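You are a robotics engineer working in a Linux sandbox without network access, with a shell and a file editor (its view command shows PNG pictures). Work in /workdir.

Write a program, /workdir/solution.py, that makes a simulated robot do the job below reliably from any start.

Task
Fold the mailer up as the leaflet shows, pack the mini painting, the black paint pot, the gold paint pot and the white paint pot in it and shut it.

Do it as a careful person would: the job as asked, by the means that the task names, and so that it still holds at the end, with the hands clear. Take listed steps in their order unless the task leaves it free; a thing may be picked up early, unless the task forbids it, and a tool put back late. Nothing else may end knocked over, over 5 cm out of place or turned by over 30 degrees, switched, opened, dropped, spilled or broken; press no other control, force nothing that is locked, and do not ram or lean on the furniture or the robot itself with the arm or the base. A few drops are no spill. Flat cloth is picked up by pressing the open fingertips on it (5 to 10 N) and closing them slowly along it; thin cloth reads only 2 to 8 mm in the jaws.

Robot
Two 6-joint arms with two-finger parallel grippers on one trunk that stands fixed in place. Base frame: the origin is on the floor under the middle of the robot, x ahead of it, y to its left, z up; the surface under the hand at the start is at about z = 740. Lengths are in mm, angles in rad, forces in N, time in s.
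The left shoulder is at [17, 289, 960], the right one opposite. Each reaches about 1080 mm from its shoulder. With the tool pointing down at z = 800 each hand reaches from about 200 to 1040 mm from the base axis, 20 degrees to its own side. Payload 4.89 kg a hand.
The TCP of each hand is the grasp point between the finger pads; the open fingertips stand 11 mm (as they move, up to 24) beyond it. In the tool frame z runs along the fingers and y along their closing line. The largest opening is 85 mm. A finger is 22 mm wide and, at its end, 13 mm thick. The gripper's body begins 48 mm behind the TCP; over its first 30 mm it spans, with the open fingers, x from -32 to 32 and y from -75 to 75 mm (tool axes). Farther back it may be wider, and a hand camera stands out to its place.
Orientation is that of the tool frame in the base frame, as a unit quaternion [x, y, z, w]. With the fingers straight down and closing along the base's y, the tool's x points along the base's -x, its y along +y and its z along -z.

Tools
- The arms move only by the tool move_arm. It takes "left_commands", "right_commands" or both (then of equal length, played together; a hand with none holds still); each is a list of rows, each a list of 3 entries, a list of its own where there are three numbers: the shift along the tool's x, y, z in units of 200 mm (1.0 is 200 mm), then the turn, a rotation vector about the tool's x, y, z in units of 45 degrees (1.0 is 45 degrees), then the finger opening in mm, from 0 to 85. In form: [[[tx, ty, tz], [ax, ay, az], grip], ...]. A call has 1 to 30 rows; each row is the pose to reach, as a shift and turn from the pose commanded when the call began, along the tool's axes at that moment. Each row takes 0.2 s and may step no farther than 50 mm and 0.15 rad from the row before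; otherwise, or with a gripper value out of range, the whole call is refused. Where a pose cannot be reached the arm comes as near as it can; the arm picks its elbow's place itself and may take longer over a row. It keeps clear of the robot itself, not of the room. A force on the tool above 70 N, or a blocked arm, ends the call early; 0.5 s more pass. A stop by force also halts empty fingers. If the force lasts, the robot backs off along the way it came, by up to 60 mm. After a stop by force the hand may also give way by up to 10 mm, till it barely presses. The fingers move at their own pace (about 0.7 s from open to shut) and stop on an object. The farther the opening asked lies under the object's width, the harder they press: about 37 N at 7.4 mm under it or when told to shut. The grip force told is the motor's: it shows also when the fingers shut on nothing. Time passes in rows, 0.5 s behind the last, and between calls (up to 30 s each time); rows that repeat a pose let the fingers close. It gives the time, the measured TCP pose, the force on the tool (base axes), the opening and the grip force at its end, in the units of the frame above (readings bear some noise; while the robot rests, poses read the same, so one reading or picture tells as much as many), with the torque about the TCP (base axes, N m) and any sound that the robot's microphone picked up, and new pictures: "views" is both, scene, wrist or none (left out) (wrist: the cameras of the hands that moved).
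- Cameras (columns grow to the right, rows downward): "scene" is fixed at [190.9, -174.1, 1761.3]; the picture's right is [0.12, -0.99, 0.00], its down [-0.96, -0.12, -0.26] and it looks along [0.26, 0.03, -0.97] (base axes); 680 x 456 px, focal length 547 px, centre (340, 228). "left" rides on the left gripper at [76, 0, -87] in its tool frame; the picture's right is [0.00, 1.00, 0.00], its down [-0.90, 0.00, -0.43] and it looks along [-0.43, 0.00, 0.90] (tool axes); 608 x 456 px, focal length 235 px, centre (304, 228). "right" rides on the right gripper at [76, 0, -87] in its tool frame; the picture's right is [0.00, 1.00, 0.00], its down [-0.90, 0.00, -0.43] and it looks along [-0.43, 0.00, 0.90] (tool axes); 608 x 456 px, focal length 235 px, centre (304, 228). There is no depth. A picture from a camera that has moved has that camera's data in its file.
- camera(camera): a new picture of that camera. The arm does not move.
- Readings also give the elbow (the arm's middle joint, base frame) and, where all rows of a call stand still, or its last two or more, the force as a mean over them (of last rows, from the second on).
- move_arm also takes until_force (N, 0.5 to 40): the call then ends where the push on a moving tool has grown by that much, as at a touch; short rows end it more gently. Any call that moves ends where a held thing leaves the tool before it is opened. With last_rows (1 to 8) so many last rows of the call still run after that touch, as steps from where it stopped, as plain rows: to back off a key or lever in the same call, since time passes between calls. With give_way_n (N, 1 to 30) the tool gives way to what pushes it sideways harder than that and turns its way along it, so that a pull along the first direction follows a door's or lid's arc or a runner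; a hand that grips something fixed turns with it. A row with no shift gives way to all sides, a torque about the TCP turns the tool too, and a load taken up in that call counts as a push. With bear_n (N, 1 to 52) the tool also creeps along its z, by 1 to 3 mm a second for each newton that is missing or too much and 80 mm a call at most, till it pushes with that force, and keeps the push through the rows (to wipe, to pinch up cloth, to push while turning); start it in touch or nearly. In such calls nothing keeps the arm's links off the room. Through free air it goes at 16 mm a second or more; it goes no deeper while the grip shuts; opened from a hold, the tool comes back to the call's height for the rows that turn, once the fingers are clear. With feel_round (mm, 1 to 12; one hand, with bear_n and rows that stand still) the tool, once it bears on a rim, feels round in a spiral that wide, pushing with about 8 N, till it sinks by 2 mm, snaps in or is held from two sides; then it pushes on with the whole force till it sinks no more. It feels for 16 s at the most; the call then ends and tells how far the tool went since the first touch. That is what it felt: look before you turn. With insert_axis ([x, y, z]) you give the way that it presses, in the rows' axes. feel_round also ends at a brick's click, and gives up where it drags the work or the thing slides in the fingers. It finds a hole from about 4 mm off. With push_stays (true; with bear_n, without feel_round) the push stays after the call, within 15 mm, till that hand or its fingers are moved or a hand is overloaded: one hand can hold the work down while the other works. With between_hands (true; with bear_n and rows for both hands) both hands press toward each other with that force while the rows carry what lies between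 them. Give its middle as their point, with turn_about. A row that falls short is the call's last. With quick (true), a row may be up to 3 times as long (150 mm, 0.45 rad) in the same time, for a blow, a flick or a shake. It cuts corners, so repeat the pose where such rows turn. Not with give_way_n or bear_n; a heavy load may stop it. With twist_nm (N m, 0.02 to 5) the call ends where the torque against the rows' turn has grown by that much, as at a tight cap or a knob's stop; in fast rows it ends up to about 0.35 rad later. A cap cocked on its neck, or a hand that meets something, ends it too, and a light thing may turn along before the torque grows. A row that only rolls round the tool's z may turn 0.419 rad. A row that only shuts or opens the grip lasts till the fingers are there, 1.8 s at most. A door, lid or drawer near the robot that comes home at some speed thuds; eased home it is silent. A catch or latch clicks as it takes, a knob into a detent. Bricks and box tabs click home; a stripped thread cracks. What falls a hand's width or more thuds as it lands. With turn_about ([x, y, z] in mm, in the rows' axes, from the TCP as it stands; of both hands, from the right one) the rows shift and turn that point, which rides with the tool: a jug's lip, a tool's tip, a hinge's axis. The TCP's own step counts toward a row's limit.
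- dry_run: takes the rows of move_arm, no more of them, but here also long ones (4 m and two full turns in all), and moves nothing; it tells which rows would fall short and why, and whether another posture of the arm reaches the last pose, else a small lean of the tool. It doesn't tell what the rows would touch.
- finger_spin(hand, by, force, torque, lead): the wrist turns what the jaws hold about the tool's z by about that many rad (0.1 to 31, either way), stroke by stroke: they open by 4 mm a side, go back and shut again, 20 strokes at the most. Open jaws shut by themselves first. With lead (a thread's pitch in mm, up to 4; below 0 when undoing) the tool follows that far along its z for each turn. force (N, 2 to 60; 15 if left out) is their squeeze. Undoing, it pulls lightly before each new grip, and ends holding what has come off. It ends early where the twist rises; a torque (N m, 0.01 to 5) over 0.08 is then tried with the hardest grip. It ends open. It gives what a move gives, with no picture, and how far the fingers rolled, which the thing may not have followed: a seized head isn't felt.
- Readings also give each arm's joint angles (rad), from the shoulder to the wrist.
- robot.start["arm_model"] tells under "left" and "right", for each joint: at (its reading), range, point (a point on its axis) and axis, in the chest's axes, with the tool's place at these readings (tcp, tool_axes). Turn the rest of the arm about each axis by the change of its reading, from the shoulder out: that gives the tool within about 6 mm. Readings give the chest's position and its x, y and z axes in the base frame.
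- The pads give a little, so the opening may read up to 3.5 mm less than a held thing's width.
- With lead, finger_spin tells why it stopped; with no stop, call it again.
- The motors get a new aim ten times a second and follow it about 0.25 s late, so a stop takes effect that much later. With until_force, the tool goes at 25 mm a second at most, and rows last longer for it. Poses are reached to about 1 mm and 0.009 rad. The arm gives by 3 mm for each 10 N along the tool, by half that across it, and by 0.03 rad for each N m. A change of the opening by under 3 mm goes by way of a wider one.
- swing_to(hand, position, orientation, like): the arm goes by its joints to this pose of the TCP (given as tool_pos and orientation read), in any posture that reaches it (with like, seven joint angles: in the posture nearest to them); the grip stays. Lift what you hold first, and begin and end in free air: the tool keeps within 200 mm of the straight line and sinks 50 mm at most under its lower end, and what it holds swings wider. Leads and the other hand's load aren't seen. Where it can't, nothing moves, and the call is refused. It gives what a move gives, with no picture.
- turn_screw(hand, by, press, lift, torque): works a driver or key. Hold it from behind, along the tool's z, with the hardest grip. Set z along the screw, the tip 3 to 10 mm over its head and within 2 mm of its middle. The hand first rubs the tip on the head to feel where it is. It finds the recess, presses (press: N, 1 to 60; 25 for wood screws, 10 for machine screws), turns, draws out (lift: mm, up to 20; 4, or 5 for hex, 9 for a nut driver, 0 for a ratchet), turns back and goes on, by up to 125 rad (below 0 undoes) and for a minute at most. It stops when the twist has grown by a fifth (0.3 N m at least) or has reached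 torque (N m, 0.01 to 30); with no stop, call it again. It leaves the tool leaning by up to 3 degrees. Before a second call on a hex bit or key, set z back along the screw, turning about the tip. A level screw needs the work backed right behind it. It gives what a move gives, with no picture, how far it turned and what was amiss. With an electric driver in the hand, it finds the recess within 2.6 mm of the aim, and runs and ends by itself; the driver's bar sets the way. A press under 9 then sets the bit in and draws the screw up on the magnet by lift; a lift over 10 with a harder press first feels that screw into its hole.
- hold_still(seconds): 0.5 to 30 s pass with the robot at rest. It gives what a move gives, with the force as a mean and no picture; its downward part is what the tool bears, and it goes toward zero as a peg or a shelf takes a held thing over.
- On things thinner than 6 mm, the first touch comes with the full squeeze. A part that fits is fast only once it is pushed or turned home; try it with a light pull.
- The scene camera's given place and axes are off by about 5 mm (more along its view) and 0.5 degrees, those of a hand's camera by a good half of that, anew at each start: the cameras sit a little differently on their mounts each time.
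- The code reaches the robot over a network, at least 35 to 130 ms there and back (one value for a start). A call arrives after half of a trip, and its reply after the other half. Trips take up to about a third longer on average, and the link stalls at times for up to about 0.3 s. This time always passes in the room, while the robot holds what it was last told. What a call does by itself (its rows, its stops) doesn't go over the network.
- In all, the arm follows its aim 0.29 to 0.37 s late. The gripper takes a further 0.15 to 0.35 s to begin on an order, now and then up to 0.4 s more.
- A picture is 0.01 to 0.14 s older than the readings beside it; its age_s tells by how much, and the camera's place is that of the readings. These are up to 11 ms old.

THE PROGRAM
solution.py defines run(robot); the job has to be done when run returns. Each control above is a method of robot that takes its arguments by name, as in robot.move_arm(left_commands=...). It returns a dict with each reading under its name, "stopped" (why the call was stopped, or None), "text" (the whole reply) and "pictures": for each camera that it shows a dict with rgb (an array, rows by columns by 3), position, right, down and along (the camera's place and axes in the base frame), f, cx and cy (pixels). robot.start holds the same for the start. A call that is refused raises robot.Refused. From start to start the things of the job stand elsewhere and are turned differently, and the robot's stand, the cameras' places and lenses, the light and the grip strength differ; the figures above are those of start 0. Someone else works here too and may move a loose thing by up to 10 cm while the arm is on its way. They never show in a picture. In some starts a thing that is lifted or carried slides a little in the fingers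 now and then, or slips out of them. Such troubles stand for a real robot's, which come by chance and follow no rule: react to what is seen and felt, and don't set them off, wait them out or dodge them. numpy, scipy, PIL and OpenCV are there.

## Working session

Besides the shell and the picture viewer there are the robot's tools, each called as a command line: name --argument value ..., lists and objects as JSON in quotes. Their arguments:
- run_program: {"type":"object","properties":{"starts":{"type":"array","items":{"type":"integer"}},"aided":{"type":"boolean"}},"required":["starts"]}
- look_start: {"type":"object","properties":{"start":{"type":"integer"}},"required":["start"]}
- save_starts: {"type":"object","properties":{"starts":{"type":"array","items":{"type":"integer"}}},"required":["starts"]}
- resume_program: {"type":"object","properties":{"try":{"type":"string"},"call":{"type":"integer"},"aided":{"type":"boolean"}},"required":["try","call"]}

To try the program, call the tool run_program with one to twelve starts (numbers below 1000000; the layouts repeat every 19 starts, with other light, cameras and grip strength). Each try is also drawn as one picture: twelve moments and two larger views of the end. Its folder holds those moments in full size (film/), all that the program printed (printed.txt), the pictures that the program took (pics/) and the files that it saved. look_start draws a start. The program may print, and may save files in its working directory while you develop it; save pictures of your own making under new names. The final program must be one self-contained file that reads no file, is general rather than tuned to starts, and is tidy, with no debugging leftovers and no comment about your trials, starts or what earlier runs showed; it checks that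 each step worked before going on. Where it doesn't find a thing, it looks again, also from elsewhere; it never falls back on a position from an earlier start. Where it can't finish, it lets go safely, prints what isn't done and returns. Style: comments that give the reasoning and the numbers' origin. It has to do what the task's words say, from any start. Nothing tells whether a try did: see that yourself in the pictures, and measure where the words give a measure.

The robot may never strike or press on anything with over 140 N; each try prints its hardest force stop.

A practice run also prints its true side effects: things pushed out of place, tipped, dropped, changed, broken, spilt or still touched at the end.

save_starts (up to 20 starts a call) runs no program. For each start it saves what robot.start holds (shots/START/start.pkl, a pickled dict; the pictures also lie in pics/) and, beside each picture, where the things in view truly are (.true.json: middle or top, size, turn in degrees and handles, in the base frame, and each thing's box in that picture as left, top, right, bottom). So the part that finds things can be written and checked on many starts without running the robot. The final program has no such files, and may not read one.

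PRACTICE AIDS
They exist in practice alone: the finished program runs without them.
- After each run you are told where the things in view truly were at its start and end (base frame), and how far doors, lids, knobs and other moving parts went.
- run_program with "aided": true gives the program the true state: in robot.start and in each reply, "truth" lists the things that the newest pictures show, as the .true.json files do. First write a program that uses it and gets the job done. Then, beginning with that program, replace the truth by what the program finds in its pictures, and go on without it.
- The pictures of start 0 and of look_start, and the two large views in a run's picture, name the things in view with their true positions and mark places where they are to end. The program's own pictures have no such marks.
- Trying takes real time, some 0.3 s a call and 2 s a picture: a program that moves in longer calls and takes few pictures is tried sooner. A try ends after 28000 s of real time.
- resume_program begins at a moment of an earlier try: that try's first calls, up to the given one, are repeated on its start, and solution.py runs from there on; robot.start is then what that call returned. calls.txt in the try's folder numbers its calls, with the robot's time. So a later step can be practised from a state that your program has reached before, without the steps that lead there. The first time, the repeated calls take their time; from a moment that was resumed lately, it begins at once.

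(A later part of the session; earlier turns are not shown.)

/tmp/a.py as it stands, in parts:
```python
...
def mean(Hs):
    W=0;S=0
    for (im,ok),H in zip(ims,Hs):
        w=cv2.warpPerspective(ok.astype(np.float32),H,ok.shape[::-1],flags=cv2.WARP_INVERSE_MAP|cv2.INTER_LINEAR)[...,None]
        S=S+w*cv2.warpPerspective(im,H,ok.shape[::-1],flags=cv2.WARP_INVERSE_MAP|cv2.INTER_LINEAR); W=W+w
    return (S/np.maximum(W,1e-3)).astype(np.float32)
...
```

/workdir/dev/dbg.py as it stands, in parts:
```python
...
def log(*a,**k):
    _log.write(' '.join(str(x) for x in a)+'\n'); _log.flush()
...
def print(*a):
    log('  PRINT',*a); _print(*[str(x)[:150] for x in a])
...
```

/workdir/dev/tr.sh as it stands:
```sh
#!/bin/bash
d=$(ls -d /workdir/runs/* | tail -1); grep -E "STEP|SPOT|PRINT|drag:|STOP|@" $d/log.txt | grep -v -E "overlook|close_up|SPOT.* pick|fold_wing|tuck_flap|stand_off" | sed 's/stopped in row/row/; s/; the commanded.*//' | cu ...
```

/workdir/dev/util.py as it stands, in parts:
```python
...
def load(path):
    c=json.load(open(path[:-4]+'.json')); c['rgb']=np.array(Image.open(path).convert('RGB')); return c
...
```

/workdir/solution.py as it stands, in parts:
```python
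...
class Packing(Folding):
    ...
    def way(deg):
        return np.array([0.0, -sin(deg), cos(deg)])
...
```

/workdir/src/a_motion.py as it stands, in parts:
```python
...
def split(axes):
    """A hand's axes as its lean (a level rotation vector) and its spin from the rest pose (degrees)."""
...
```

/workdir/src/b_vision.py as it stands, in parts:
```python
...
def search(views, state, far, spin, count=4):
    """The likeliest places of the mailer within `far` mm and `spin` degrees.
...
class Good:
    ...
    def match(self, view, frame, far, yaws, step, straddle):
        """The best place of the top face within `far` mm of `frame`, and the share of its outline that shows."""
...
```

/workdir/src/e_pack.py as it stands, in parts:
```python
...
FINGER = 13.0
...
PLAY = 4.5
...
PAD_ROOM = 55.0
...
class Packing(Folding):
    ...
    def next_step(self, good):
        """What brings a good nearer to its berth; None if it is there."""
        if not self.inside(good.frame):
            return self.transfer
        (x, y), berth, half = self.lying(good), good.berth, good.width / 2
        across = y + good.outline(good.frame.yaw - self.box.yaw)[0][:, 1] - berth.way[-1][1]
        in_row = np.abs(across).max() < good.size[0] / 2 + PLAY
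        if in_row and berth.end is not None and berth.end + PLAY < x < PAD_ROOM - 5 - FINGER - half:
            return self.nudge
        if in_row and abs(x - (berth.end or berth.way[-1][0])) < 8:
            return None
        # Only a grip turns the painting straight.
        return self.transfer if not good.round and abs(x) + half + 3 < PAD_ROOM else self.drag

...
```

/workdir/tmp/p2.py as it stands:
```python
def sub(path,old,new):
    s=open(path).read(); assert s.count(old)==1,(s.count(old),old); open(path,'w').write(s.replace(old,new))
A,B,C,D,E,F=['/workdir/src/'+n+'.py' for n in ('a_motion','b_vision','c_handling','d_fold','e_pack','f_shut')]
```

```bash
cd /workdir && grep -E "STEP|SPOT|PRINT|STOP|@" runs/059_start131/log.txt | grep -v -E "overlook|fold_wing|tuck_flap|stand_off" | sed 's/stopped in row/row/; s/; the commanded.*//' | cut -c1-200 | sed -n '/STEP transfer blac/,$p' | head -120
```

```text
  STEP transfer blac
  SPOT 32 blac pick [534.6 -29.5   6. ] err[-2.1 -3.5  0. ] 
516s #238 put_in:1368 blac@[190  -9  51]-62t11 | r[189  -9  50] g39.3
519s #241 put_in:1371 blac@[26  1 84]-62t11 | r[26  0 83] g39.3
521s #242 put_in:1372 blac@[26 25 43]-62t11 | r[26 24 42] g39.3
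523s #243 put_in:1373 blac@[25 25 15]-62t0 | r[27 24 15] g39.3
526s #244 put_in:1378 mini@[-32 -17  11]-1t0 blac@[-21  30  15]-62t0 | r[-19  29  15] g39.3
527s #245 put_in:1380 mini@[-33 -17  11]-1t0 blac@[-21  30  15]-61t0 | r[-20  28  15] g44.3
  SPOT 34 blac look_in [-17.   29.    2.8] err[-1.8 -3.7 -0.2] 
  STEP nudge blac
547s #254 nudge:1407 blac@[-40  29  15]-57t0 | r[-8 29 12] g0.0
  SPOT 35 blac look_in [-35.5  28.5   2.8] err[-1.6 -4.2 -0.2] 
  STEP nudge blac
  SPOT 36 blac look_in [-35.9  28.6   2.8] err[-1.8 -3.7 -0.2] 
  STEP nudge blac
  SPOT 37 blac look_in [-36.4  28.6   2.8] err[-1.5 -4.1 -0.2] 
  STEP nudge blac
  SPOT 38 blac look_in [-36.4  27.6   2.8] err[-2.2 -4.1 -0.2] 
  STEP nudge blac
  SPOT 39 blac look_in [-35.9  28.6   2.8] err[-1.4 -4.6 -0.2] WRONG 
  STEP nudge blac
  SPOT 40 blac look_in [-35.9  28.6   2.8] err[-1.5 -4.5 -0.2] WRONG 
  STEP nudge blac
  SPOT 41 blac look_in [-36.4  28.1   2.8] err[-1.1 -3.7 -0.2] 
  STEP nudge blac
  SPOT 42 gold close_up [458.7 -22.4   6. ] err[-2.6 -3.   0. ] 
  STEP transfer gold
  SPOT 43 gold pick [460.7 -23.4   6. ] err[-3.6 -5.   0. ] WRONG 
700s #320 put_in:1368 gold@[190  -9  53]-53t11 | r[190  -9  51] g39.0
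703s #323 put_in:1371 gold@[25  2 84]-53t11 | r[25  1 82] g39.0
705s #324 put_in:1372 gold@[26 27 44]-53t11 | r[26 25 42] g39.0
707s #325 put_in:1373 gold@[25 27 16]-53t0 | r[26 25 15] g39.0
708s #326 put_in:1378 gold@[18 31 15]-53t0 | r[19 29 14] g39.0
  SPOT 45 gold look_in [21.6 30.4  2.8] err[-1.5 -2.9 -0.2] 
  SPOT 46 whit close_up [379.6 -10.1   6. ] err[-2.1 -2.   0. ] 
  STEP transfer whit
  SPOT 47 whit pick [379.1 -10.1   6. ] err[-2.1 -1.5  0. ] 
736s #340 pick:1353 whit@[453  14  18]5t0 | r[380  -9  23] g58.5
  PRINT Setback: the white paint pot is not in the fingers.
  SPOT 49 whit close_up [452.9  13.7   6. ] err[-1.1 -1.5  0. ] 
  STEP transfer whit
  SPOT 50 whit pick [452.8  12.7   6. ] err[-2.1 -1.5  0. ] 
756s #352 pick:1355 whit@[455  14  18]5t0 | r[453  15  20] g39.3
760s #353 put_in:1368 whit@[192  -9  55]7t14 | r[190  -9  57] g39.3
763s #356 put_in:1371 whit@[ 40 -17  87]7t14 | r[ 39 -17  89] g39.3
764s #357 put_in:1372 whit@[ 39 -17  46]7t14 | r[ 38 -17  47] g39.3
766s #358 put_in:1373 whit@[ 39 -18  19]5t9 | r[ 38 -18  21] g39.3
769s #360 put_in:1380 mini@[-36 -17  11]-2t0 whit@[ 40 -17  15]6t0 | r[ 38 -18  22] g44.0
  SPOT 52 whit look_in [ 43.  -16.6   2.8] err[-0.5 -2.7 -0.2] 
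  SPOT 53 mini look_in [-31.5 -16.    2.8] 88 err[ 0.1 -3.9 -0.2] 0 
  SPOT 54 blac look_in [-36.4  28.1   2.8] err[-0.9 -3.9 -0.2] 
  SPOT 55 gold look_in [21.5 30.5  2.8] err[-1.5 -2.9 -0.2] 
  STEP shut
888s #423 press:819 blac@[-41  28  15]-57t0 | r[ 93 -10  54] g52.1 F[ 3 -2 22]
   STOP 443 row 2 (right hand): the held thing left the tool
  PRINT The mailer is folded, packed and shut.
```

```bash
cd /workdir && cat dev/dbg.py
```

```text
# ---- development helpers
import os, json, time, sys, pickle
np.set_printoptions(precision=1, suppress=True, linewidth=200)
_log=open('log.txt','w')
def log(*a,**k):
    _log.write(' '.join(str(x) for x in a)+'\n'); _log.flush()
_print=print
def print(*a):
    log('  PRINT',*a); _print(*[str(x)[:150] for x in a])
SHORT={'front wall':'F','back wall':'B','lid':'Lid','tuck flap':'T','left front ear':'lfe','right front ear':'rfe','left back ear':'lbe','right back ear':'rbe','left outer wall':'lo','left wall top':'lt','left inner wall':'li','right outer wall':'ro','right wall top':'rt','right inner wall':'ri','left lid wing':'lw','right lid wing':'rw'}
KEY={'front wall':'front','back wall':'back','lid':'lid','tuck flap':'flap'}
for _s,_n in ((1,'right'),(-1,'left')):
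    for _a,_b in (('front ear','front ear'),('back ear','back ear'),('outer wall','outer'),('wall top','top'),('inner wall','inner'),('lid wing','wing')): KEY[_n+' '+_a]=(_b,_s)
START=int(os.getcwd().split('start')[-1]) if 'start' in os.getcwd() else -1
class Spy:
    def __init__(s,r):
        s.r=r; s.start=r.start; s.Refused=r.Refused; s.n=0; s.T={t['name']:t for t in r.start.get('truth',[])}; s.clock=r.start['clock']; s.job=None; s.last={}; s.shots=0; s.seen={}
    def __getattr__(s,k):
        f=getattr(s.r,k)
        def g(*a,**kw):
            rep=f(*a,**kw); s.n+=1; s.clock=rep.get('clock',s.clock)
            if 'truth' in rep: s.T={t['name']:t for t in rep['truth']}; s.seen.update(s.T)
            if rep.get('stopped'): log('   STOP',s.n,rep['stopped'][:100])
            for l in rep.get('text','').splitlines():
                if 'sound' in l or 'heard' in l or 'click' in l: log('   SOUND',s.n,l)
            return rep
        return g
def true_frame(T):
    m=T['mailer']; yaws=[m['yaw']]
    for k,d in (('front wall',180),('back wall',0),('left outer wall',90),('right outer wall',-90),('lid',0),('tuck flap',0)):
        if 'mailer '+k in T:
            a=T['mailer '+k]['axis']; yaws.append(m['yaw']+wrap(np.degrees(np.arctan2(a[1],a[0]))-d-m['yaw'])); break
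    return Frame([m['centre'][0],m['centre'][1],740.],np.mean(yaws))
def changed(spy):
    """true angles and place that changed since they were last logged"""
    T=spy.T; now={v:T['mailer '+k]['now'] for k,v in SHORT.items() if 'mailer '+k in T}; out=[]
        if abs(v-spy.last.get(k,0))>1.6: out.append(f"{k}={v:.0f}"); spy.last[k]=v
    for n,t in T.items():
        if n=='mailer' or 'paint' in n:
            p=np.array([*t['centre'],t['yaw'],t['tilt']])
            if np.abs(p-spy.last.get(n,1e3)).max()>1.1:
                spy.last[n]=p; q=p[:3] if n=='mailer' or spy.job.box is None else (true_frame(T) if 'mailer' in T else spy.job.box).local(p[:3])
                out.append(f"{n[:4]}@{q.round().astype(int)}{t['yaw']:.0f}t{t['tilt']}")
    return ' '.join(out)
def caller():
    f=sys._getframe(2)
    while f.f_code.co_name in ('go','move','bring','fly','grip','_move','<dictcomp>','<genexpr>','<listcomp>','see','_see'): f=f.f_back
    return f"{f.f_code.co_name}:{f.f_lineno}"
_arms_move=Arms.move
def _move(self,ways,*a,**k):
    try: return _arms_move(self,ways,*a,**k)
    finally:
        spy=self.robot; X=spy.job.box or Frame([0,0,740],0); s=f"{spy.clock:.0f}s #{spy.n} {caller()} {changed(spy)}"
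        for h in HANDS:
            F=X.axes.T@self.force(h); p=self.measured(h)
            if h in ways: s+=f" | {h[0]}{X.local(p.tip).round().astype(int)} g{self.gap(h):.1f}"+(f" F{F.round().astype(int)}" if np.abs(F).max()>1.6 else '')
        log(s)
Arms.move=_move
_settle0=Arms.settle
def _settle(self,h):
    was=h in self.adrift; e=self.measured(h).at-self.sent[h].at; _settle0(self,h)
    if was: log('   PIN',h,e,self.measured(h).at-self.sent[h].at,'REFUSED' if h in self.adrift else '')
    elif np.linalg.norm(e)>5.5: log('   OFF',h,e)
Arms.settle=_settle
_views0=Handling.views
def _views(self,*cams):
    spy=self.robot; spy.seen={}; V=_views0(self,*cams); spy.T=dict(spy.seen); spy.shots+=1; pics={}
    for v in V:
        p=dict(v.picture); p['png']=cv2.imencode('.png',np.asarray(p.pop('rgb'))[...,::-1])[1]; pics[v.camera]=p
    f=sys._getframe(1)
    pickle.dump(dict(tag=f.f_code.co_name+'<'+f.f_back.f_code.co_name,pics=pics,truth=spy.T,folds=dict(self.folds),box=self.box and (self.box.origin,self.box.yaw),mounts=dict(self.mounts),
                     hands={h:(self.arms.measured(h).at,self.arms.measured(h).axes,self.arms.gap(h)) for h in HANDS}),open(f'shot{spy.shots:03d}.pkl','wb'))
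    return V
Handling.views=_views
FALLBACK=False
_fit0=fit; _shares=[]
def fit(*a,**k):
    r=_fit0(*a,**k); _shares.append(round(float(r[1]),2)); return r
def compare(self,tag,ok,unsure=()):
    spy=self.robot; T=spy.T; s=f"  SEE {spy.shots} {tag} {ok} {_shares}"; _shares.clear()
    s+=' '+' '.join(f"{SHORT[k]}~{self.folds[v]:.0f}" for k,v in KEY.items() if v in unsure)
    if 'mailer' in T:
        X=true_frame(T); s+=f" err{(self.box.origin-X.origin)[:2]} {wrap(self.box.yaw-X.yaw):.1f}"; d,a=self.box.offset(X); bad=d>4.5 or a>2.5
        if bad and FALLBACK and ok: self.box=X
        for k,v in KEY.items():
            if 'mailer '+k in T:
                t=T['mailer '+k]['now']; e=abs(t-self.folds[v])
                if e>(5 if v in unsure else 9): s+=f" {SHORT[k]}:{self.folds[v]:.0f}/{t:.0f}"
                if e>8 and v in unsure:
                    bad=True
                    if FALLBACK: self.folds[v]=t
        if bad: s+=' WRONG'
    else: s+=f" at{self.box.origin[:2]} {self.box.yaw:.1f}"
    log(s,changed(spy))
_see0=Handling.see
def _see(self,views,unsure=(),*a,**k):
    ok=_see0(self,views,unsure,*a,**k); compare(self,caller()+'<'+sys._getframe(2).f_code.co_name,ok,unsure); return ok
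Handling.see=_see
_in0=Handling.in_place
def _in(self):
    ok=_in0(self); compare(self,'glance<'+sys._getframe(2).f_code.co_name,ok); return ok
Handling.in_place=_in
_cal0=Handling.calibrate
def _cal(self):
    log('  EDGE',self.edge,_shares); _cal0(self); compare(self,f"calibrated {[m.round(2).tolist() for m in self.mounts.values()]}",True)
Handling.calibrate=_cal
_spot0=Packing.spot
def _spot(self,good,views,near,far):
    f=_spot0(self,good,views,near,far); spy=self.robot; s=f"  SPOT {spy.shots} {good.name[:4]} {sys._getframe(1).f_code.co_name} "
    s+='none' if f is None else f"{self.box.local(f.origin)}"+('' if good.round else f" {wrap(f.yaw-self.box.yaw,180):.0f}")
    if good.name in spy.T and f is not None:
        t=spy.T[good.name]; e=f.origin-[*t['centre'][:2],t['foot_top_z'][0]]; s+=f" err{e}"+('' if good.round else f" {wrap(f.yaw-t['yaw'],180):.0f}")
        if np.abs(e).max()>(16 if far>200 else 4.5): s+=' WRONG'
    log(s,changed(spy)); return f
Packing.spot=_spot
_init0=Shutting.__init__
def _init(self,robot):
    spy=Spy(robot); spy.job=self; _init0(self,spy)
Shutting.__init__=_init
_attempt0=Handling.attempt
def _attempt(self,step):
    f=getattr(step,'func',step); a=[getattr(x,'name',x) for x in getattr(step,'args',()) if not isinstance(x,Frame)]
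    log('  STEP',f.__name__,*[str(x)[:4] for x in a]); return _attempt0(self,step)
Handling.attempt=_attempt
_match0=Good.match
def _match(self,view,frame,far,*a):
    r=_match0(self,view,frame,far,*a)
    if far!=4: log(f'   MERIT {self.name[:4]} {view.camera} {far} {r[0]:.2f}')
    return r
Good.match=_match
```

```bash
cd /workdir && grep -E "SEE" runs/059_start131/log.txt | cut -c1-190 | sed -n '1,3p;22,44p'; cat > tmp/bias.py <<'E'
import glob,re,numpy as np,collections
np.set_printoptions(precision=1,suppress=True,linewidth=200)
for d in sorted(glob.glob('/workdir/runs/05[049]_start*')):
    L=open(d+'/log.txt').read().splitlines(); E=collections.defaultdict(list)
    for l in L:
        m=re.match(r'  SPOT \d+ (\w+) (\w+) .*err\[([^\]]*)\]',l)
        if m and m.group(2)!='overlook': E[m.group(2)].append([float(x) for x in m.group(3).split()][:2])
    cal=[l for l in L if 'calibrated' in l][0]; mt=eval(re.search(r'calibrated (\[\[.*\]\])',cal).group(1))
    print(d[-3:],*[f"{k[:5]} {np.mean(v,0)} {np.abs(v).max():.1f}" for k,v in sorted(E.items())],np.array(mt[1]))
E
python3 tmp/bias.py
```

```text
  SEE 4 calibrate:901<_cal True [1.0, 0.75, 1.0, 1.0, 0.97]  err[3.4 0.5] 0.4 
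  SEE 4 calibrated [[-0.96, 0.6, -2.78, 0.01, 0.41, -0.45], [2.5, -2.04, 3.02, 0.11, -0.01, -0.11], [0.0, 0.0, 0.0, 0.0, 0.0, 0.0]] True []  err[ 0.4 -1.3] 0.1 
  SEE 5 glance<raise_front True [0.99]  err[ 0.4 -1.3] 0.1 
  SEE 28 put_in:1369<transfer True [0.83]  err[-0.5 -0.3] -0.3 
  SEE 29 look_in:1301<hunt True [0.74]  err[-0.1 -0.3] -0.4 
  SEE 30 look_in:1301<hunt True [0.79]  err[-1.3 -0.1] -0.4 
  SEE 33 put_in:1369<transfer True [0.77]  err[-1.5  0.4] -0.4 rt:104/91 
  SEE 34 look_in:1301<hunt True [0.8]  err[-0.8  0.3] -0.3 rt:104/91 
  SEE 35 look_in:1301<hunt True [0.77]  err[-1.1  0.3] -0.3 rt:105/91 
  SEE 36 look_in:1301<hunt True [0.83]  err[-1.3  0.3] -0.2 rt:105/91 
  SEE 37 look_in:1301<hunt True [0.82]  err[-1.   0.4] -0.1 rt:105/91 lt:83/92 
  SEE 38 look_in:1301<hunt True [0.82]  err[-0.7  0.4] -0.1 rt:105/91 lt:80/92 
  SEE 39 look_in:1301<hunt True [0.83]  err[-0.9  0.4] -0.1 rt:106/91 lt:78/92 
  SEE 40 look_in:1301<hunt True [0.83]  err[-1.   0.5] -0.2 rt:106/91 lt:78/92 
  SEE 41 look_in:1301<hunt True [0.83]  err[-1.1  0.8] -0.2 rt:106/91 lt:76/92 
  SEE 44 put_in:1369<transfer True [0.81]  err[-1.1  0.3] -0.1 rt:111/91 lt:77/92 
  SEE 45 look_in:1301<hunt True [0.85]  err[-1.   0.6] -0.1 T:42/51 rt:111/91 lt:76/92 
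  SEE 48 look:784<pack True [0.91]  err[-0.4 -1.7] -0.1 rt:111/91 lt:76/92 
  SEE 51 put_in:1369<transfer True [0.78]  err[-0.5 -1.1] -0.0 rt:107/91 
  SEE 52 look_in:1301<hunt True [0.81]  err[-1.   0.3] -0.2 rt:107/91 lt:76/92 
  SEE 53 look_in:1301<pack_all True [0.81]  err[-0.9  0.6] -0.2 rt:107/91 lt:76/92 
  SEE 54 look_in:1301<pack_all True [0.81]  err[-0.9  0.6] -0.2 rt:107/91 lt:75/92 
  SEE 55 look_in:1301<pack_all True [0.82]  err[-1.   0.6] -0.2 rt:107/91 lt:75/92 
  SEE 56 look:784<pack_all True [0.89]  err[-0.2 -1.6] -0.2 rt:107/91 lt:75/92 
  SEE 57 glance<fold_wing True [0.91]  err[-0.2 -1.6] -0.2 rt:107/91 lt:75/92 
  SEE 58 look:784<repeat True [0.8] rw~91 err[-0.6 -1.9] -0.2 rt:104/91 lt:76/92 
100 close [-1.8 -0.8] 2.0 look_ [-1.  -1.4] 2.4 pick [-2.4 -0.4] 3.5 [ 2.3 -2.7  0.3 -0.1  0.  -0.2]
101 close [-2.  -0.8] 2.5 look_ [-0.9 -0.9] 1.8 pick [-2.2 -0.1] 3.5 [ 1.2 -0.4  0.6 -0.1  0.  -0.1]
102 close [-0.6 -0.8] 2.0 look_ [-0.5 -0.9] 1.8 pick [-1.5 -0.9] 2.8 [ 2.1 -0.2  2.1 -0.1 -0.  -0.1]
103 close [-0.6  0.9] 1.5 look_ [0.2 1. ] 2.0 pick [-0.9  1. ] 2.6 [ 3.1  1.5 -1.9 -0.1 -0.   0.2]
104 close [-0.3  0.9] 2.0 look_ [0.2 0.9] 1.7 pick [-1.4  1. ] 3.0 [-3.4  0.2 -2.  -0.4 -0.2  0.1]
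105 close [ 1.4 -0.5] 2.6 look_ [ 0.9 -0.3] 1.7 pick [ 1.  -0.2] 2.1 [ 1.1 -2.  -0.1  0.1  0.   0. ]
106 close [0.4 1.4] 2.0 look_ [1.3 1.9] 2.6 pick [0.2 1. ] 2.0 [-1.3  2.3 -2.9 -0.1 -0.2 -0.1]
107 close [-1.6  0.8] 2.4 look_ [-1.7  0.9] 2.4 pick [-2.7  0.2] 4.4 [ 0.3 -2.2 -1.1  0.1 -0.2  0. ]
108 close [0.5 0.1] 1.0 look_ [1.2 0.1] 2.1 pick [ 0.2 -0.6] 2.0 [0.8 0.7 1.9 0.  0.1 0.2]
109 close [ 1.  -0.1] 1.9 look_ [ 0.8 -0.5] 1.4 pick [ 0.1 -0.1] 1.9 [-1.3  1.5 -1.8 -0.1 -0.1 -0. ]
110 close [-2.5 -0.8] 2.6 look_ [-1.3 -2.2] 2.8 pick [-3.  -0.5] 4.6 [1.6 1.2 0.  0.1 0.2 0. ]
111 close [ 0.1 -0.6] 1.5 look_ [ 0.5 -0.4] 1.5 pick [-0.2 -0.4] 2.0 [ 2.7 -1.5 -1.3 -0.1 -0.1  0.2]
112 close [ 0.4 -0.2] 1.2 look_ [ 0.5 -0.4] 1.5 pick [ 0.1 -0.8] 2.0 [ 1.2  0.6 -3.1  0.1 -0.   0. ]
113 close [-0.8  1.1] 2.0 look_ [-0.9  2.2] 3.2 pick [-1.8  1.5] 3.3 [-1.6  1.9  2.2 -0.2 -0.  -0.2]
114 close [-0.4  0.5] 1.4 look_ [-0.5  0.4] 1.4 pick [-1.3  1.4] 2.4 [1.6 1.7 2.4 0.  0.1 0.1]
115 close [ 0.7 -1.9] 2.5 look_ [ 0.4 -1.4] 2.0 pick [ 0.2 -1.8] 3.0 [ 0.8  1.3 -1.2  0.   0.1  0.1]
116 close [-2.3  1. ] 3.1 look_ [-1.6 -0.3] 1.9 pick [-2.4  1. ] 4.6 [0.2 0.5 1.7 0.1 0.2 0.1]
117 close [-0.5  1.4] 2.0 look_ [-0.4  1. ] 1.8 pick [-1.2  1.2] 2.1 [-3.6  2.4  1.4 -0.4  0.2 -0.2]
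118 close [-0.7  0.9] 1.5 look_ [-1.3  0.8] 2.1 pick [-1.1  0.5] 2.2 [ 2.9 -2.3 -0.1  0.2 -0.1  0.1]
119 close [-2.   0.1] 2.1 look_ [-1.7  0.2] 2.4 pick [-2.6  0.8] 4.1 [-0.5  0.7 -1.4  0.1  0.1 -0.1]
120 close [ 0.  -1.3] 2.5 look_ [ 0.3 -1.5] 2.4 pick [-1.  -0.2] 2.5 [-1.1  0.9  3.2  0.2 -0.2  0.3]
121 close [0.6 0. ] 1.0 look_ [ 0.8 -0.2] 1.4 pick [-0.2 -0.8] 1.0 [ 0.   1.2  1.1  0.1 -0.3  0. ]
122 close [-1.8  0.1] 2.4 look_ [-1.6  0.1] 2.2 pick [-2.6  0.1] 3.9 [ 2.2  0.7 -4.2 -0.1  0.5 -0.2]
123 close [-1.3  1.3] 2.6 look_ [-1.  1.] 1.7 pick [-1.4  1.4] 2.3 [-0.1  1.3 -0.7  0.1 -0.4  0. ]
124 close [0.5 1.4] 3.2 look_ [1.  0.5] 1.8 pick [-0.1  0.2] 2.0 [-1.5 -4.1 -1.4 -0.1 -0.   0.1]
125 close [-2.6  1.3] 4.3 look_ [-1.   0.3] 1.9 pick [-3.2  0.4] 4.6 [-0.6 -0.9  0.8 -0.  -0.1  0.1]
126 close [-0.3  1.4] 2.0 look_ [-0.1  1.2] 1.8 pick [-0.7  0.9] 2.2 [-1.9  1.3 -0.8  0.1 -0.1  0. ]
127 close [ 0.7 -0.2] 1.3 look_ [1.2 0.3] 2.0 pick [ 0.6 -0.4] 1.5 [-0.5 -1.3 -1.4 -0.3  0.1  0.1]
128 close [-0.9  1.4] 2.0 look_ [-1.6  0.6] 3.1 pick [-1.8  1.9] 2.9 [ 2.1  0.   0.6 -0.   0.2  0.2]
129 close [-1.2  1.5] 2.0 look_ [-0.4  0.2] 0.9 pick [-1.9  1.8] 3.8 [-0.2  0.9 -0.3  0.   0.1  0.1]
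130 close [0.2 1. ] 1.5 look_ [-0.1  1. ] 1.6 pick [-0.5  1.1] 2.1 [-2.2  1.4  0.1  0.  -0.3  0.2]
131 close [-1.7 -2.1] 3.0 look_ [-1.2 -3.8] 4.6 pick [-2.4 -2.5] 5.0 [ 2.5 -2.   3.   0.1 -0.  -0.1]
132 close [-0.6  0.8] 1.5 look_ [-0.2  0.6] 1.6 pick [-1.   0.5] 2.0 [ 2.2  1.3 -2.8 -0.2 -0.2  0.1]
133 close [-1.6 -0.4] 3.1 look_ [-1.9 -0.7] 2.5 pick [-1.7  0.4] 2.6 [ 3.9 -1.8 -6.2 -0.1  0.4 -0.2]
134 close [-1.4 -1.2] 1.6 look_ [-1.8 -1.9] 3.1 pick [-2.2 -2.1] 4.0 [-2.7 -0.1  1.1 -0.1  0.  -0. ]
135 close [-0.9 -1.2] 2.5 look_ [-0.9 -1.6] 2.3 pick [-1.9 -0.8] 3.1 [ 0.4 -0.3 -2.9 -0.   0.4 -0.2]
```

```bash
cd /workdir && grep -E "STEP|SPOT|PRINT|STOP|@" runs/059_start124/log.txt | grep -v -E "overlook|fold_wing|tuck_flap|stand_off" | sed 's/stopped in row/row/; s/; the commanded.*//' | cut -c1-170 | sed -n '/STEP transfer mini/,/STEP transfer blac/p'; cat > tmp/show.py <<'E'
import sys,pickle,cv2,numpy as np
ims=[]
for a in sys.argv[2:]:
    run,n,cam=a.split(':'); d=pickle.load(open(f'/workdir/runs/{run}/shot{int(n):03d}.pkl','rb')); ims.append(cv2.imdecode(d['pics'][cam]['png'],1))
cv2.imwrite(sys.argv[1],np.hstack(ims))
E
python3 tmp/show.py tmp/v.png 059_start124:29:right 059_start124:30:right
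```

```text
  STEP transfer mini
  SPOT 27 mini pick [489.2  81.1   6. ] -1 err[2.  0.5 0. ] 2 
437s #208 pick:1355 mini@[490  81  15]89t0 | r[489  81  12] g70.1
   STOP 209 row 12 (right hand): the held thing left the tool
440s #209 put_in:1368 mini@[414  59  12]66t7 | r[307  26  38] g0.1
  PRINT Setback: row 12 (right hand): the held thing left the tool
  SPOT 29 mini close_up [410.1  59.5   6. ] -23 err[-0.3  3.2  6. ] 2 WRONG 
  STEP transfer mini
  SPOT 30 mini pick [415.1  59.4   6. ] -25 err[-0.3 -1.8  6. ] 0 WRONG 
464s #223 put_in:1368 mini@[190 -12  46]-1t5 | r[189  -9  48] g70.6
467s #226 put_in:1371 mini@[-10 -20  79]-1t4 | r[ -9 -18  81] g70.6
469s #227 put_in:1372 mini@[-10 -19  38]-1t4 | r[ -9 -17  40] g70.6
   STOP 228 row 7 (right hand): the force on the tool changed by as much as was asked
471s #228 put_in:1373 mini@[ -8 -22  14]-1t3 | r[ -8 -19  14] g70.4
472s #229 put_in:1378 mini@[ -8 -19  14]-1t3 | r[ -9 -17  15] g70.4
474s #230 put_in:1380 mini@[ -8 -19  11]0t0 | r[ -8 -17  16] g74.0
  SPOT 32 mini look_in [ -7.2 -18.9   2.8] 89 err[ 0.9  0.3 -0.2] 0 
  STEP nudge mini
495s #241 nudge:1407 mini@[-32 -21  11]1t0 | r[ 16 -20  13] g0.0
  SPOT 33 mini look_in [-31.8 -20.1   2.8] -90 err[ 1.8  0.8 -0.2] 0 
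  SPOT 34 blac close_up [592.5 127.    6. ] err[1.  1.5 0. ] 
  STEP transfer blac
```

View /workdir/tmp/v.png

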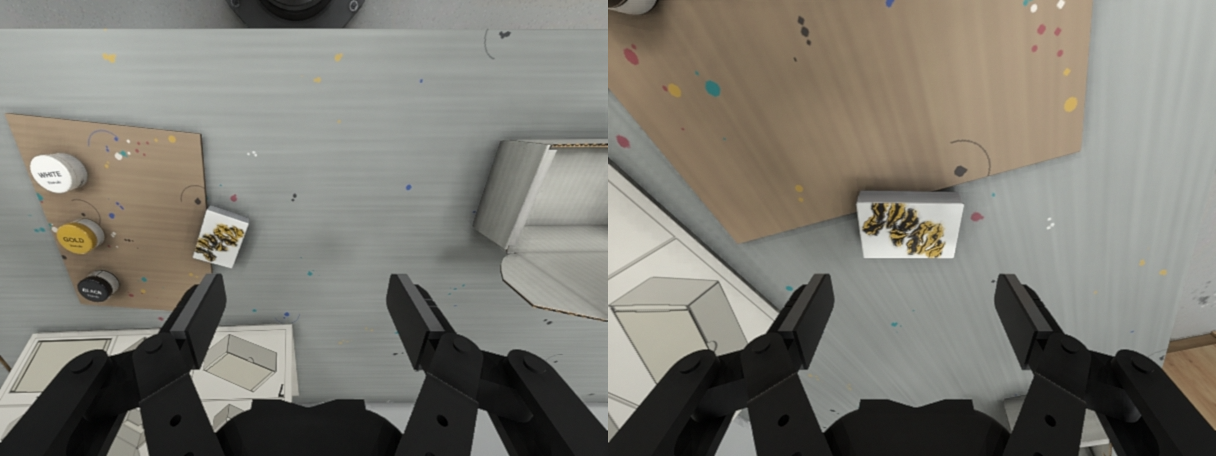

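```bash
cd /workdir && cp -r src old/src6 && python3 - <<'E'
exec(open('/workdir/tmp/p2.py').read())
sub('/workdir/src/e_pack.py','''        if in_row and berth.end is not None and berth.end + PLAY < x < PAD_ROOM - 5 - FINGER - half:
            return self.nudge
        if in_row and abs(x - (berth.end or berth.way[-1][0])) < 8:
            return None
''','''        # A camera this low errs by up to 5; the next good's fingers push the rest.
        if in_row and abs(x - (berth.end or berth.way[-1][0])) < 8:
            return None
        if in_row and berth.end is not None and berth.end < x < PAD_ROOM - 5 - FINGER - half:
            return self.nudge
''')
E
cat src/*.py > solution.py && python3 -m py_compile solution.py && python3 tmp/unused.py; awk 'length>120' solution.py | wc -l; wc -l solution.py; md5sum solution.py
```

```text
unused run 1582
0
1593 solution.py
b4df815e7957886083902ee799491964  solution.py
```

run_program --starts '[136,137,138,139,140,141,142,143,144,145,146,147]'

```text
start 136: the program ran to its end; ended at 801 s after 410 calls; force stops 0; side effects: none; picture: runs/060_start136/film.png
truly, at the start (base frame, mm): mailer middle [463.0, 204.0, 741.0], turned -80.0 degrees; mini painting middle [501.0, -254.0, 754.0], turned -53.0 degrees; mailer inside top [467.0, 204.0, 743.0], turned -80.0 degrees; black paint pot middle [398.0, -208.0, 758.0], turned -65.0 degrees; gold paint pot middle [464.0, -165.0, 758.0], turned -56.0 degrees; white paint pot middle [529.0, -122.0, 758.0], turned -47.0 degrees; mailer back wall middle [541.0, 217.0, 741.0], turned to -0.0 degrees (shut 90.0, open 0.0); mailer right back ear middle [558.0, 108.0, 741.0], turned to 0.0 degrees (shut 90.0, open 0.0); mailer lid middle [617.0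, 229.0, 741.0], turned to -0.0 degrees (shut 90.0, open 0.0); mailer leaflet middle [793.0, -171.0, 873.0], turned -93.0 degrees; mailer right outer wall middle [483.0, 87.0, 741.0], turned to -0.0 degrees (shut 90.0, open 0.0); mailer right lid wing middle [634.0, 132.0, 741.0], turned to 0.0 degrees (shut 90.0, open 0.0); mailer left back ear middle [521.0, 325.0, 741.0], turned to 0.0 degrees (shut 90.0, open 0.0); mailer front wall middle [385.0, 191.0, 741.0], turned to 0.0 degrees (shut 90.0, open 0.0); mailer right wall top middle [488.0, 56.0, 741.0], turned to -0.0 degrees (shut 90.0, open 0.0); mailer left outer wall middle [443.0, 321.0, 741.0], turned to -0.0 degrees (shut 90.0, open 0.0)
truly, at the end (base frame, mm): mailer right wall top middle [507.0, 254.0, 797.0], turned to 84.2 degrees (shut 90.0, open 0.0); mailer left wall top middle [501.0, 430.0, 797.0], turned to 85.2 degrees (shut 90.0, open 0.0); mailer right lid wing middle [507.0, 263.0, 774.0], turned to 92.1 degrees (shut 90.0, open 0.0); mailer left lid wing middle [502.0, 421.0, 774.0], turned to 91.3 degrees (shut 90.0, open 0.0); mailer right outer wall middle [507.0, 251.0, 769.0], turned to 89.5 degrees (shut 90.0, open 0.0); mailer right inner wall middle [507.0, 258.0, 771.0], turned to 95.0 degrees (shut 90.0, open 0.0); mailer left outer wall middle [501.0, 433.0, 769.0], turned to 89.5 degrees (shut 90.0, open 0.0); mailer left inner wall middle [501.0, 426.0, 770.0], turned to 94.0 degrees (shut 90.0, open 0.0); mailer lid middle [504.0, 342.0, 794.0], turned to 91.3 degrees (shut 90.0, open 0.0); mailer front wall middle [452.0, 340.0, 769.0], turned to 89.0 degrees (shut 90.0, open 0.0); mailer tuck flap middle [455.0, 340.0, 768.0], turned to 88.3 degrees (shut 90.0, open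 0.0); mailer back wall middle [555.0, 344.0, 769.0], turned to 91.4 degrees (shut 90.0, open 0.0)
truly, parts that move: mailer back wall turns from 90 (shut) to 0 (open) degrees: -0 at the start, -0.1 to 148.2 on the way, 91.4 at the end; mailer right back ear turns from 90 (shut) to 0 (open) degrees: 0 at the start, -11.9 to 164.7 on the way, 89.4 at the end; mailer lid turns from 90 (shut) to 0 (open) degrees: -0 at the start, -0 to 91.3 on the way, 91.3 at the end; mailer right outer wall turns from 90 (shut) to 0 (open) degrees: -0 at the start, -0 to 90.8 on the way, 89.5 at the end; mailer right lid wing turns from 90 (shut) to 0 (open) degrees: 0 at the start, 0 to 156.7 on the way, 92.1 at the end; mailer left back ear turns from 90 (shut) to 0 (open) degrees: 0 at the start, -27.8 to 162 on the way, 89.6 at the end; mailer front wall turns from 90 (shut) to 0 (open) degrees: 0 at the start, 0 to 144.1 on the way, 89 at the end; mailer right wall top turns from 90 (shut) to 0 (open) degrees: -0 at the start, -0 to 95.1 on the way, 84.2 at the end
Setback: the gold paint pot is not in the fingers.
The mailer is folded, packed and shut.

start 137: the program ran to its end; ended at 779 s after 397 calls; force stops 0; side effects: none; picture: runs/060_start137/film.png
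truly, at the start (base frame, mm): mailer middle [423.0, 306.0, 741.0], turned -108.0 degrees; mini painting middle [483.0, -173.0, 754.0], turned 169.0 degrees; mailer inside top [426.0, 305.0, 743.0], turned -108.0 degrees; black paint pot middle [590.0, -139.0, 758.0], turned 157.0 degrees; gold paint pot middle [570.0, -215.0, 758.0], turned 166.0 degrees; white paint pot middle [550.0, -290.0, 758.0], turned 175.0 degrees; mailer left lid wing middle [603.0, 351.0, 741.0], turned to 0.0 degrees (shut 90.0, open 0.0); mailer lid middle [571.0, 257.0, 741.0], turned to -0.0 degrees (shut 90.0, open 0.0); mailer left back ear middle [531.0, 386.0, 741.0], turned to 0.0 degrees (shut 90.0, open 0.0); mailer tuck flap middle [641.0, 234.0, 741.0], turned to -0.0 degrees (shut 90.0, open 0.0); small goods board middle [521.0, -204.0, 743.0], turned 165.0 degrees; mailer back wall middle [498.0, 281.0, 741.0], turned to -0.0 degrees (shut 90.0, open 0.0); mailer leaflet middle [788.0, -50.0, 873.0], turned -92.0 degrees; mailer left outer wall middle [460.0, 418.0, 741.0], turned to -0.0 degrees (shut 90.0, open 0.0); mailer left wall top middle [470.0, 448.0, 741.0], turned to -0.0 degrees (shut 90.0, open 0.0); mailer right lid wing middle [540.0, 162.0, 741.0], turned to 0.0 degrees (shut 90.0, open 0.0)
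truly, at the end (base frame, mm): mailer right wall top middle [511.0, 249.0, 797.0], turned to 85.3 degrees (shut 90.0, open 0.0); mailer left wall top middle [515.0, 425.0, 797.0], turned to 82.6 degrees (shut 90.0, open 0.0); mailer right lid wing middle [512.0, 258.0, 774.0], turned to 91.3 degrees (shut 90.0, open 0.0); mailer left lid wing middle [515.0, 416.0, 774.0], turned to 91.9 degrees (shut 90.0, open 0.0); mailer right outer wall middle [511.0, 246.0, 769.0], turned to 89.5 degrees (shut 90.0, open 0.0); mailer right inner wall middle [511.0, 253.0, 770.0], turned to 93.9 degrees (shut 90.0, open 0.0); mailer left outer wall middle [515.0, 428.0, 769.0], turned to 89.5 degrees (shut 90.0, open 0.0); mailer left inner wall middle [515.0, 421.0, 771.0], turned to 96.6 degrees (shut 90.0, open 0.0); mailer lid middle [513.0, 337.0, 794.0], turned to 91.3 degrees (shut 90.0, open 0.0); mailer front wall middle [461.0, 338.0, 769.0], turned to 89.0 degrees (shut 90.0, open 0.0); mailer tuck flap middle [464.0, 338.0, 768.0], turned to 88.3 degrees (shut 90.0, open 0.0); mailer back wall middle [564.0, 336.0, 769.0], turned to 91.4 degrees (shut 90.0, open 0.0); mailer leaflet middle [788.0, -50.0, 873.0], turned -92.0 degrees
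truly, parts that move: mailer left lid wing turns from 90 (shut) to 0 (open) degrees: 0 at the start, 0 to 157.3 on the way, 91.9 at the end; mailer lid turns from 90 (shut) to 0 (open) degrees: -0 at the start, -0.2 to 91.3 on the way, 91.3 at the end; mailer left back ear turns from 90 (shut) to 0 (open) degrees: 0 at the start, -31.4 to 165.3 on the way, 89.4 at the end; mailer tuck flap turns from 90 (shut) to 0 (open) degrees: -0 at the start, -0 to 115.8 on the way, 88.3 at the end; mailer back wall turns from 90 (shut) to 0 (open) degrees: -0 at the start, -0.1 to 149.1 on the way, 91.4 at the end; mailer left outer wall turns from 90 (shut) to 0 (open) degrees: -0 at the start, -0.2 to 90.8 on the way, 89.5 at the end; mailer left wall top turns from 90 (shut) to 0 (open) degrees: -0 at the start, -0 to 97.5 on the way, 82.6 at the end; mailer right lid wing turns from 90 (shut) to 0 (open) degrees: 0 at the start, 0 to 156.5 on the way, 91.3 at the end
The mailer is folded, packed and shut.

start 138: the program ran to its end; ended at 770 s after 395 calls; force stops 0; side effects: none; picture: runs/060_start138/film.png
truly, at the start (base frame, mm): mailer middle [538.0, 280.0, 741.0], turned -94.0 degrees; mini painting middle [596.0, -216.0, 754.0], turned -137.0 degrees; mailer inside top [542.0, 280.0, 743.0], turned -94.0 degrees; black paint pot middle [633.0, -110.0, 758.0], turned -149.0 degrees; gold paint pot middle [682.0, -171.0, 758.0], turned -140.0 degrees; white paint pot middle [731.0, -232.0, 758.0], turned -131.0 degrees; mailer right outer wall middle [530.0, 162.0, 741.0], turned to -0.0 degrees (shut 90.0, open 0.0); mailer right wall top middle [528.0, 131.0, 741.0], turned to -0.0 degrees (shut 90.0, open 0.0); mailer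 right front ear middle [453.0, 175.0, 741.0], turned to -0.0 degrees (shut 90.0, open 0.0); mailer right back ear middle [608.0, 166.0, 741.0], turned to 0.0 degrees (shut 90.0, open 0.0); mailer right inner wall middle [527.0, 101.0, 741.0], turned to 0.0 degrees (shut 90.0, open 0.0); mailer front wall middle [459.0, 285.0, 741.0], turned to -0.0 degrees (shut 90.0, open 0.0); mailer back wall middle [617.0, 275.0, 741.0], turned to -0.0 degrees (shut 90.0, open 0.0); small goods board middle [644.0, -204.0, 743.0], turned -141.0 degrees; mailer right lid wing middle [688.0, 171.0, 741.0], turned to 0.0 degrees (shut 90.0, open 0.0); mailer lid middle [694.0, 270.0, 741.0], turned to -0.0 degrees (shut 90.0, open 0.0)
truly, at the end (base frame, mm): mailer left wall top middle [564.0, 422.0, 797.0], turned to 84.7 degrees (shut 90.0, open 0.0); mailer right wall top middle [563.0, 246.0, 797.0], turned to 84.5 degrees (shut 90.0, open 0.0); mailer left lid wing middle [564.0, 413.0, 774.0], turned to 93.1 degrees (shut 90.0, open 0.0); mailer right lid wing middle [564.0, 255.0, 774.0], turned to 91.2 degrees (shut 90.0, open 0.0); mailer left outer wall middle [564.0, 425.0, 769.0], turned to 89.5 degrees (shut 90.0, open 0.0); mailer left inner wall middle [564.0, 418.0, 770.0], turned to 94.5 degrees (shut 90.0, open 0.0); mailer right outer wall middle [563.0, 243.0, 769.0], turned to 89.5 degrees (shut 90.0, open 0.0); mailer right inner wall middle [563.0, 250.0, 770.0], turned to 94.7 degrees (shut 90.0, open 0.0); mailer lid middle [564.0, 334.0, 794.0], turned to 91.3 degrees (shut 90.0, open 0.0); mailer front wall middle [512.0, 334.0, 769.0], turned to 89.0 degrees (shut 90.0, open 0.0); mailer tuck flap middle [515.0, 334.0, 768.0], turned to 88.3 degrees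 (shut 90.0, open 0.0); mailer back wall middle [614.0, 334.0, 769.0], turned to 91.4 degrees (shut 90.0, open 0.0)
truly, parts that move: mailer right outer wall turns from 90 (shut) to 0 (open) degrees: -0 at the start, -0 to 90.7 on the way, 89.5 at the end; mailer right wall top turns from 90 (shut) to 0 (open) degrees: -0 at the start, -0 to 97.9 on the way, 84.5 at the end; mailer right front ear turns from 90 (shut) to 0 (open) degrees: -0 at the start, -11.1 to 164.9 on the way, 89.4 at the end; mailer right back ear turns from 90 (shut) to 0 (open) degrees: 0 at the start, -14 to 164.4 on the way, 89.4 at the end; mailer right inner wall turns from 90 (shut) to 0 (open) degrees: 0 at the start, 0 to 109.6 on the way, 94.7 at the end; mailer front wall turns from 90 (shut) to 0 (open) degrees: -0 at the start, -0 to 140.1 on the way, 89 at the end; mailer back wall turns from 90 (shut) to 0 (open) degrees: -0 at the start, -0 to 149.2 on the way, 91.4 at the end; mailer right lid wing turns from 90 (shut) to 0 (open) degrees: 0 at the start, 0 to 155.2 on the way, 91.2 at the end
The mailer is folded, packed and shut.

start 139: the program ran to its end; ended at 832 s after 444 calls; force stops 0; side effects: none; picture: runs/060_start139/film.png
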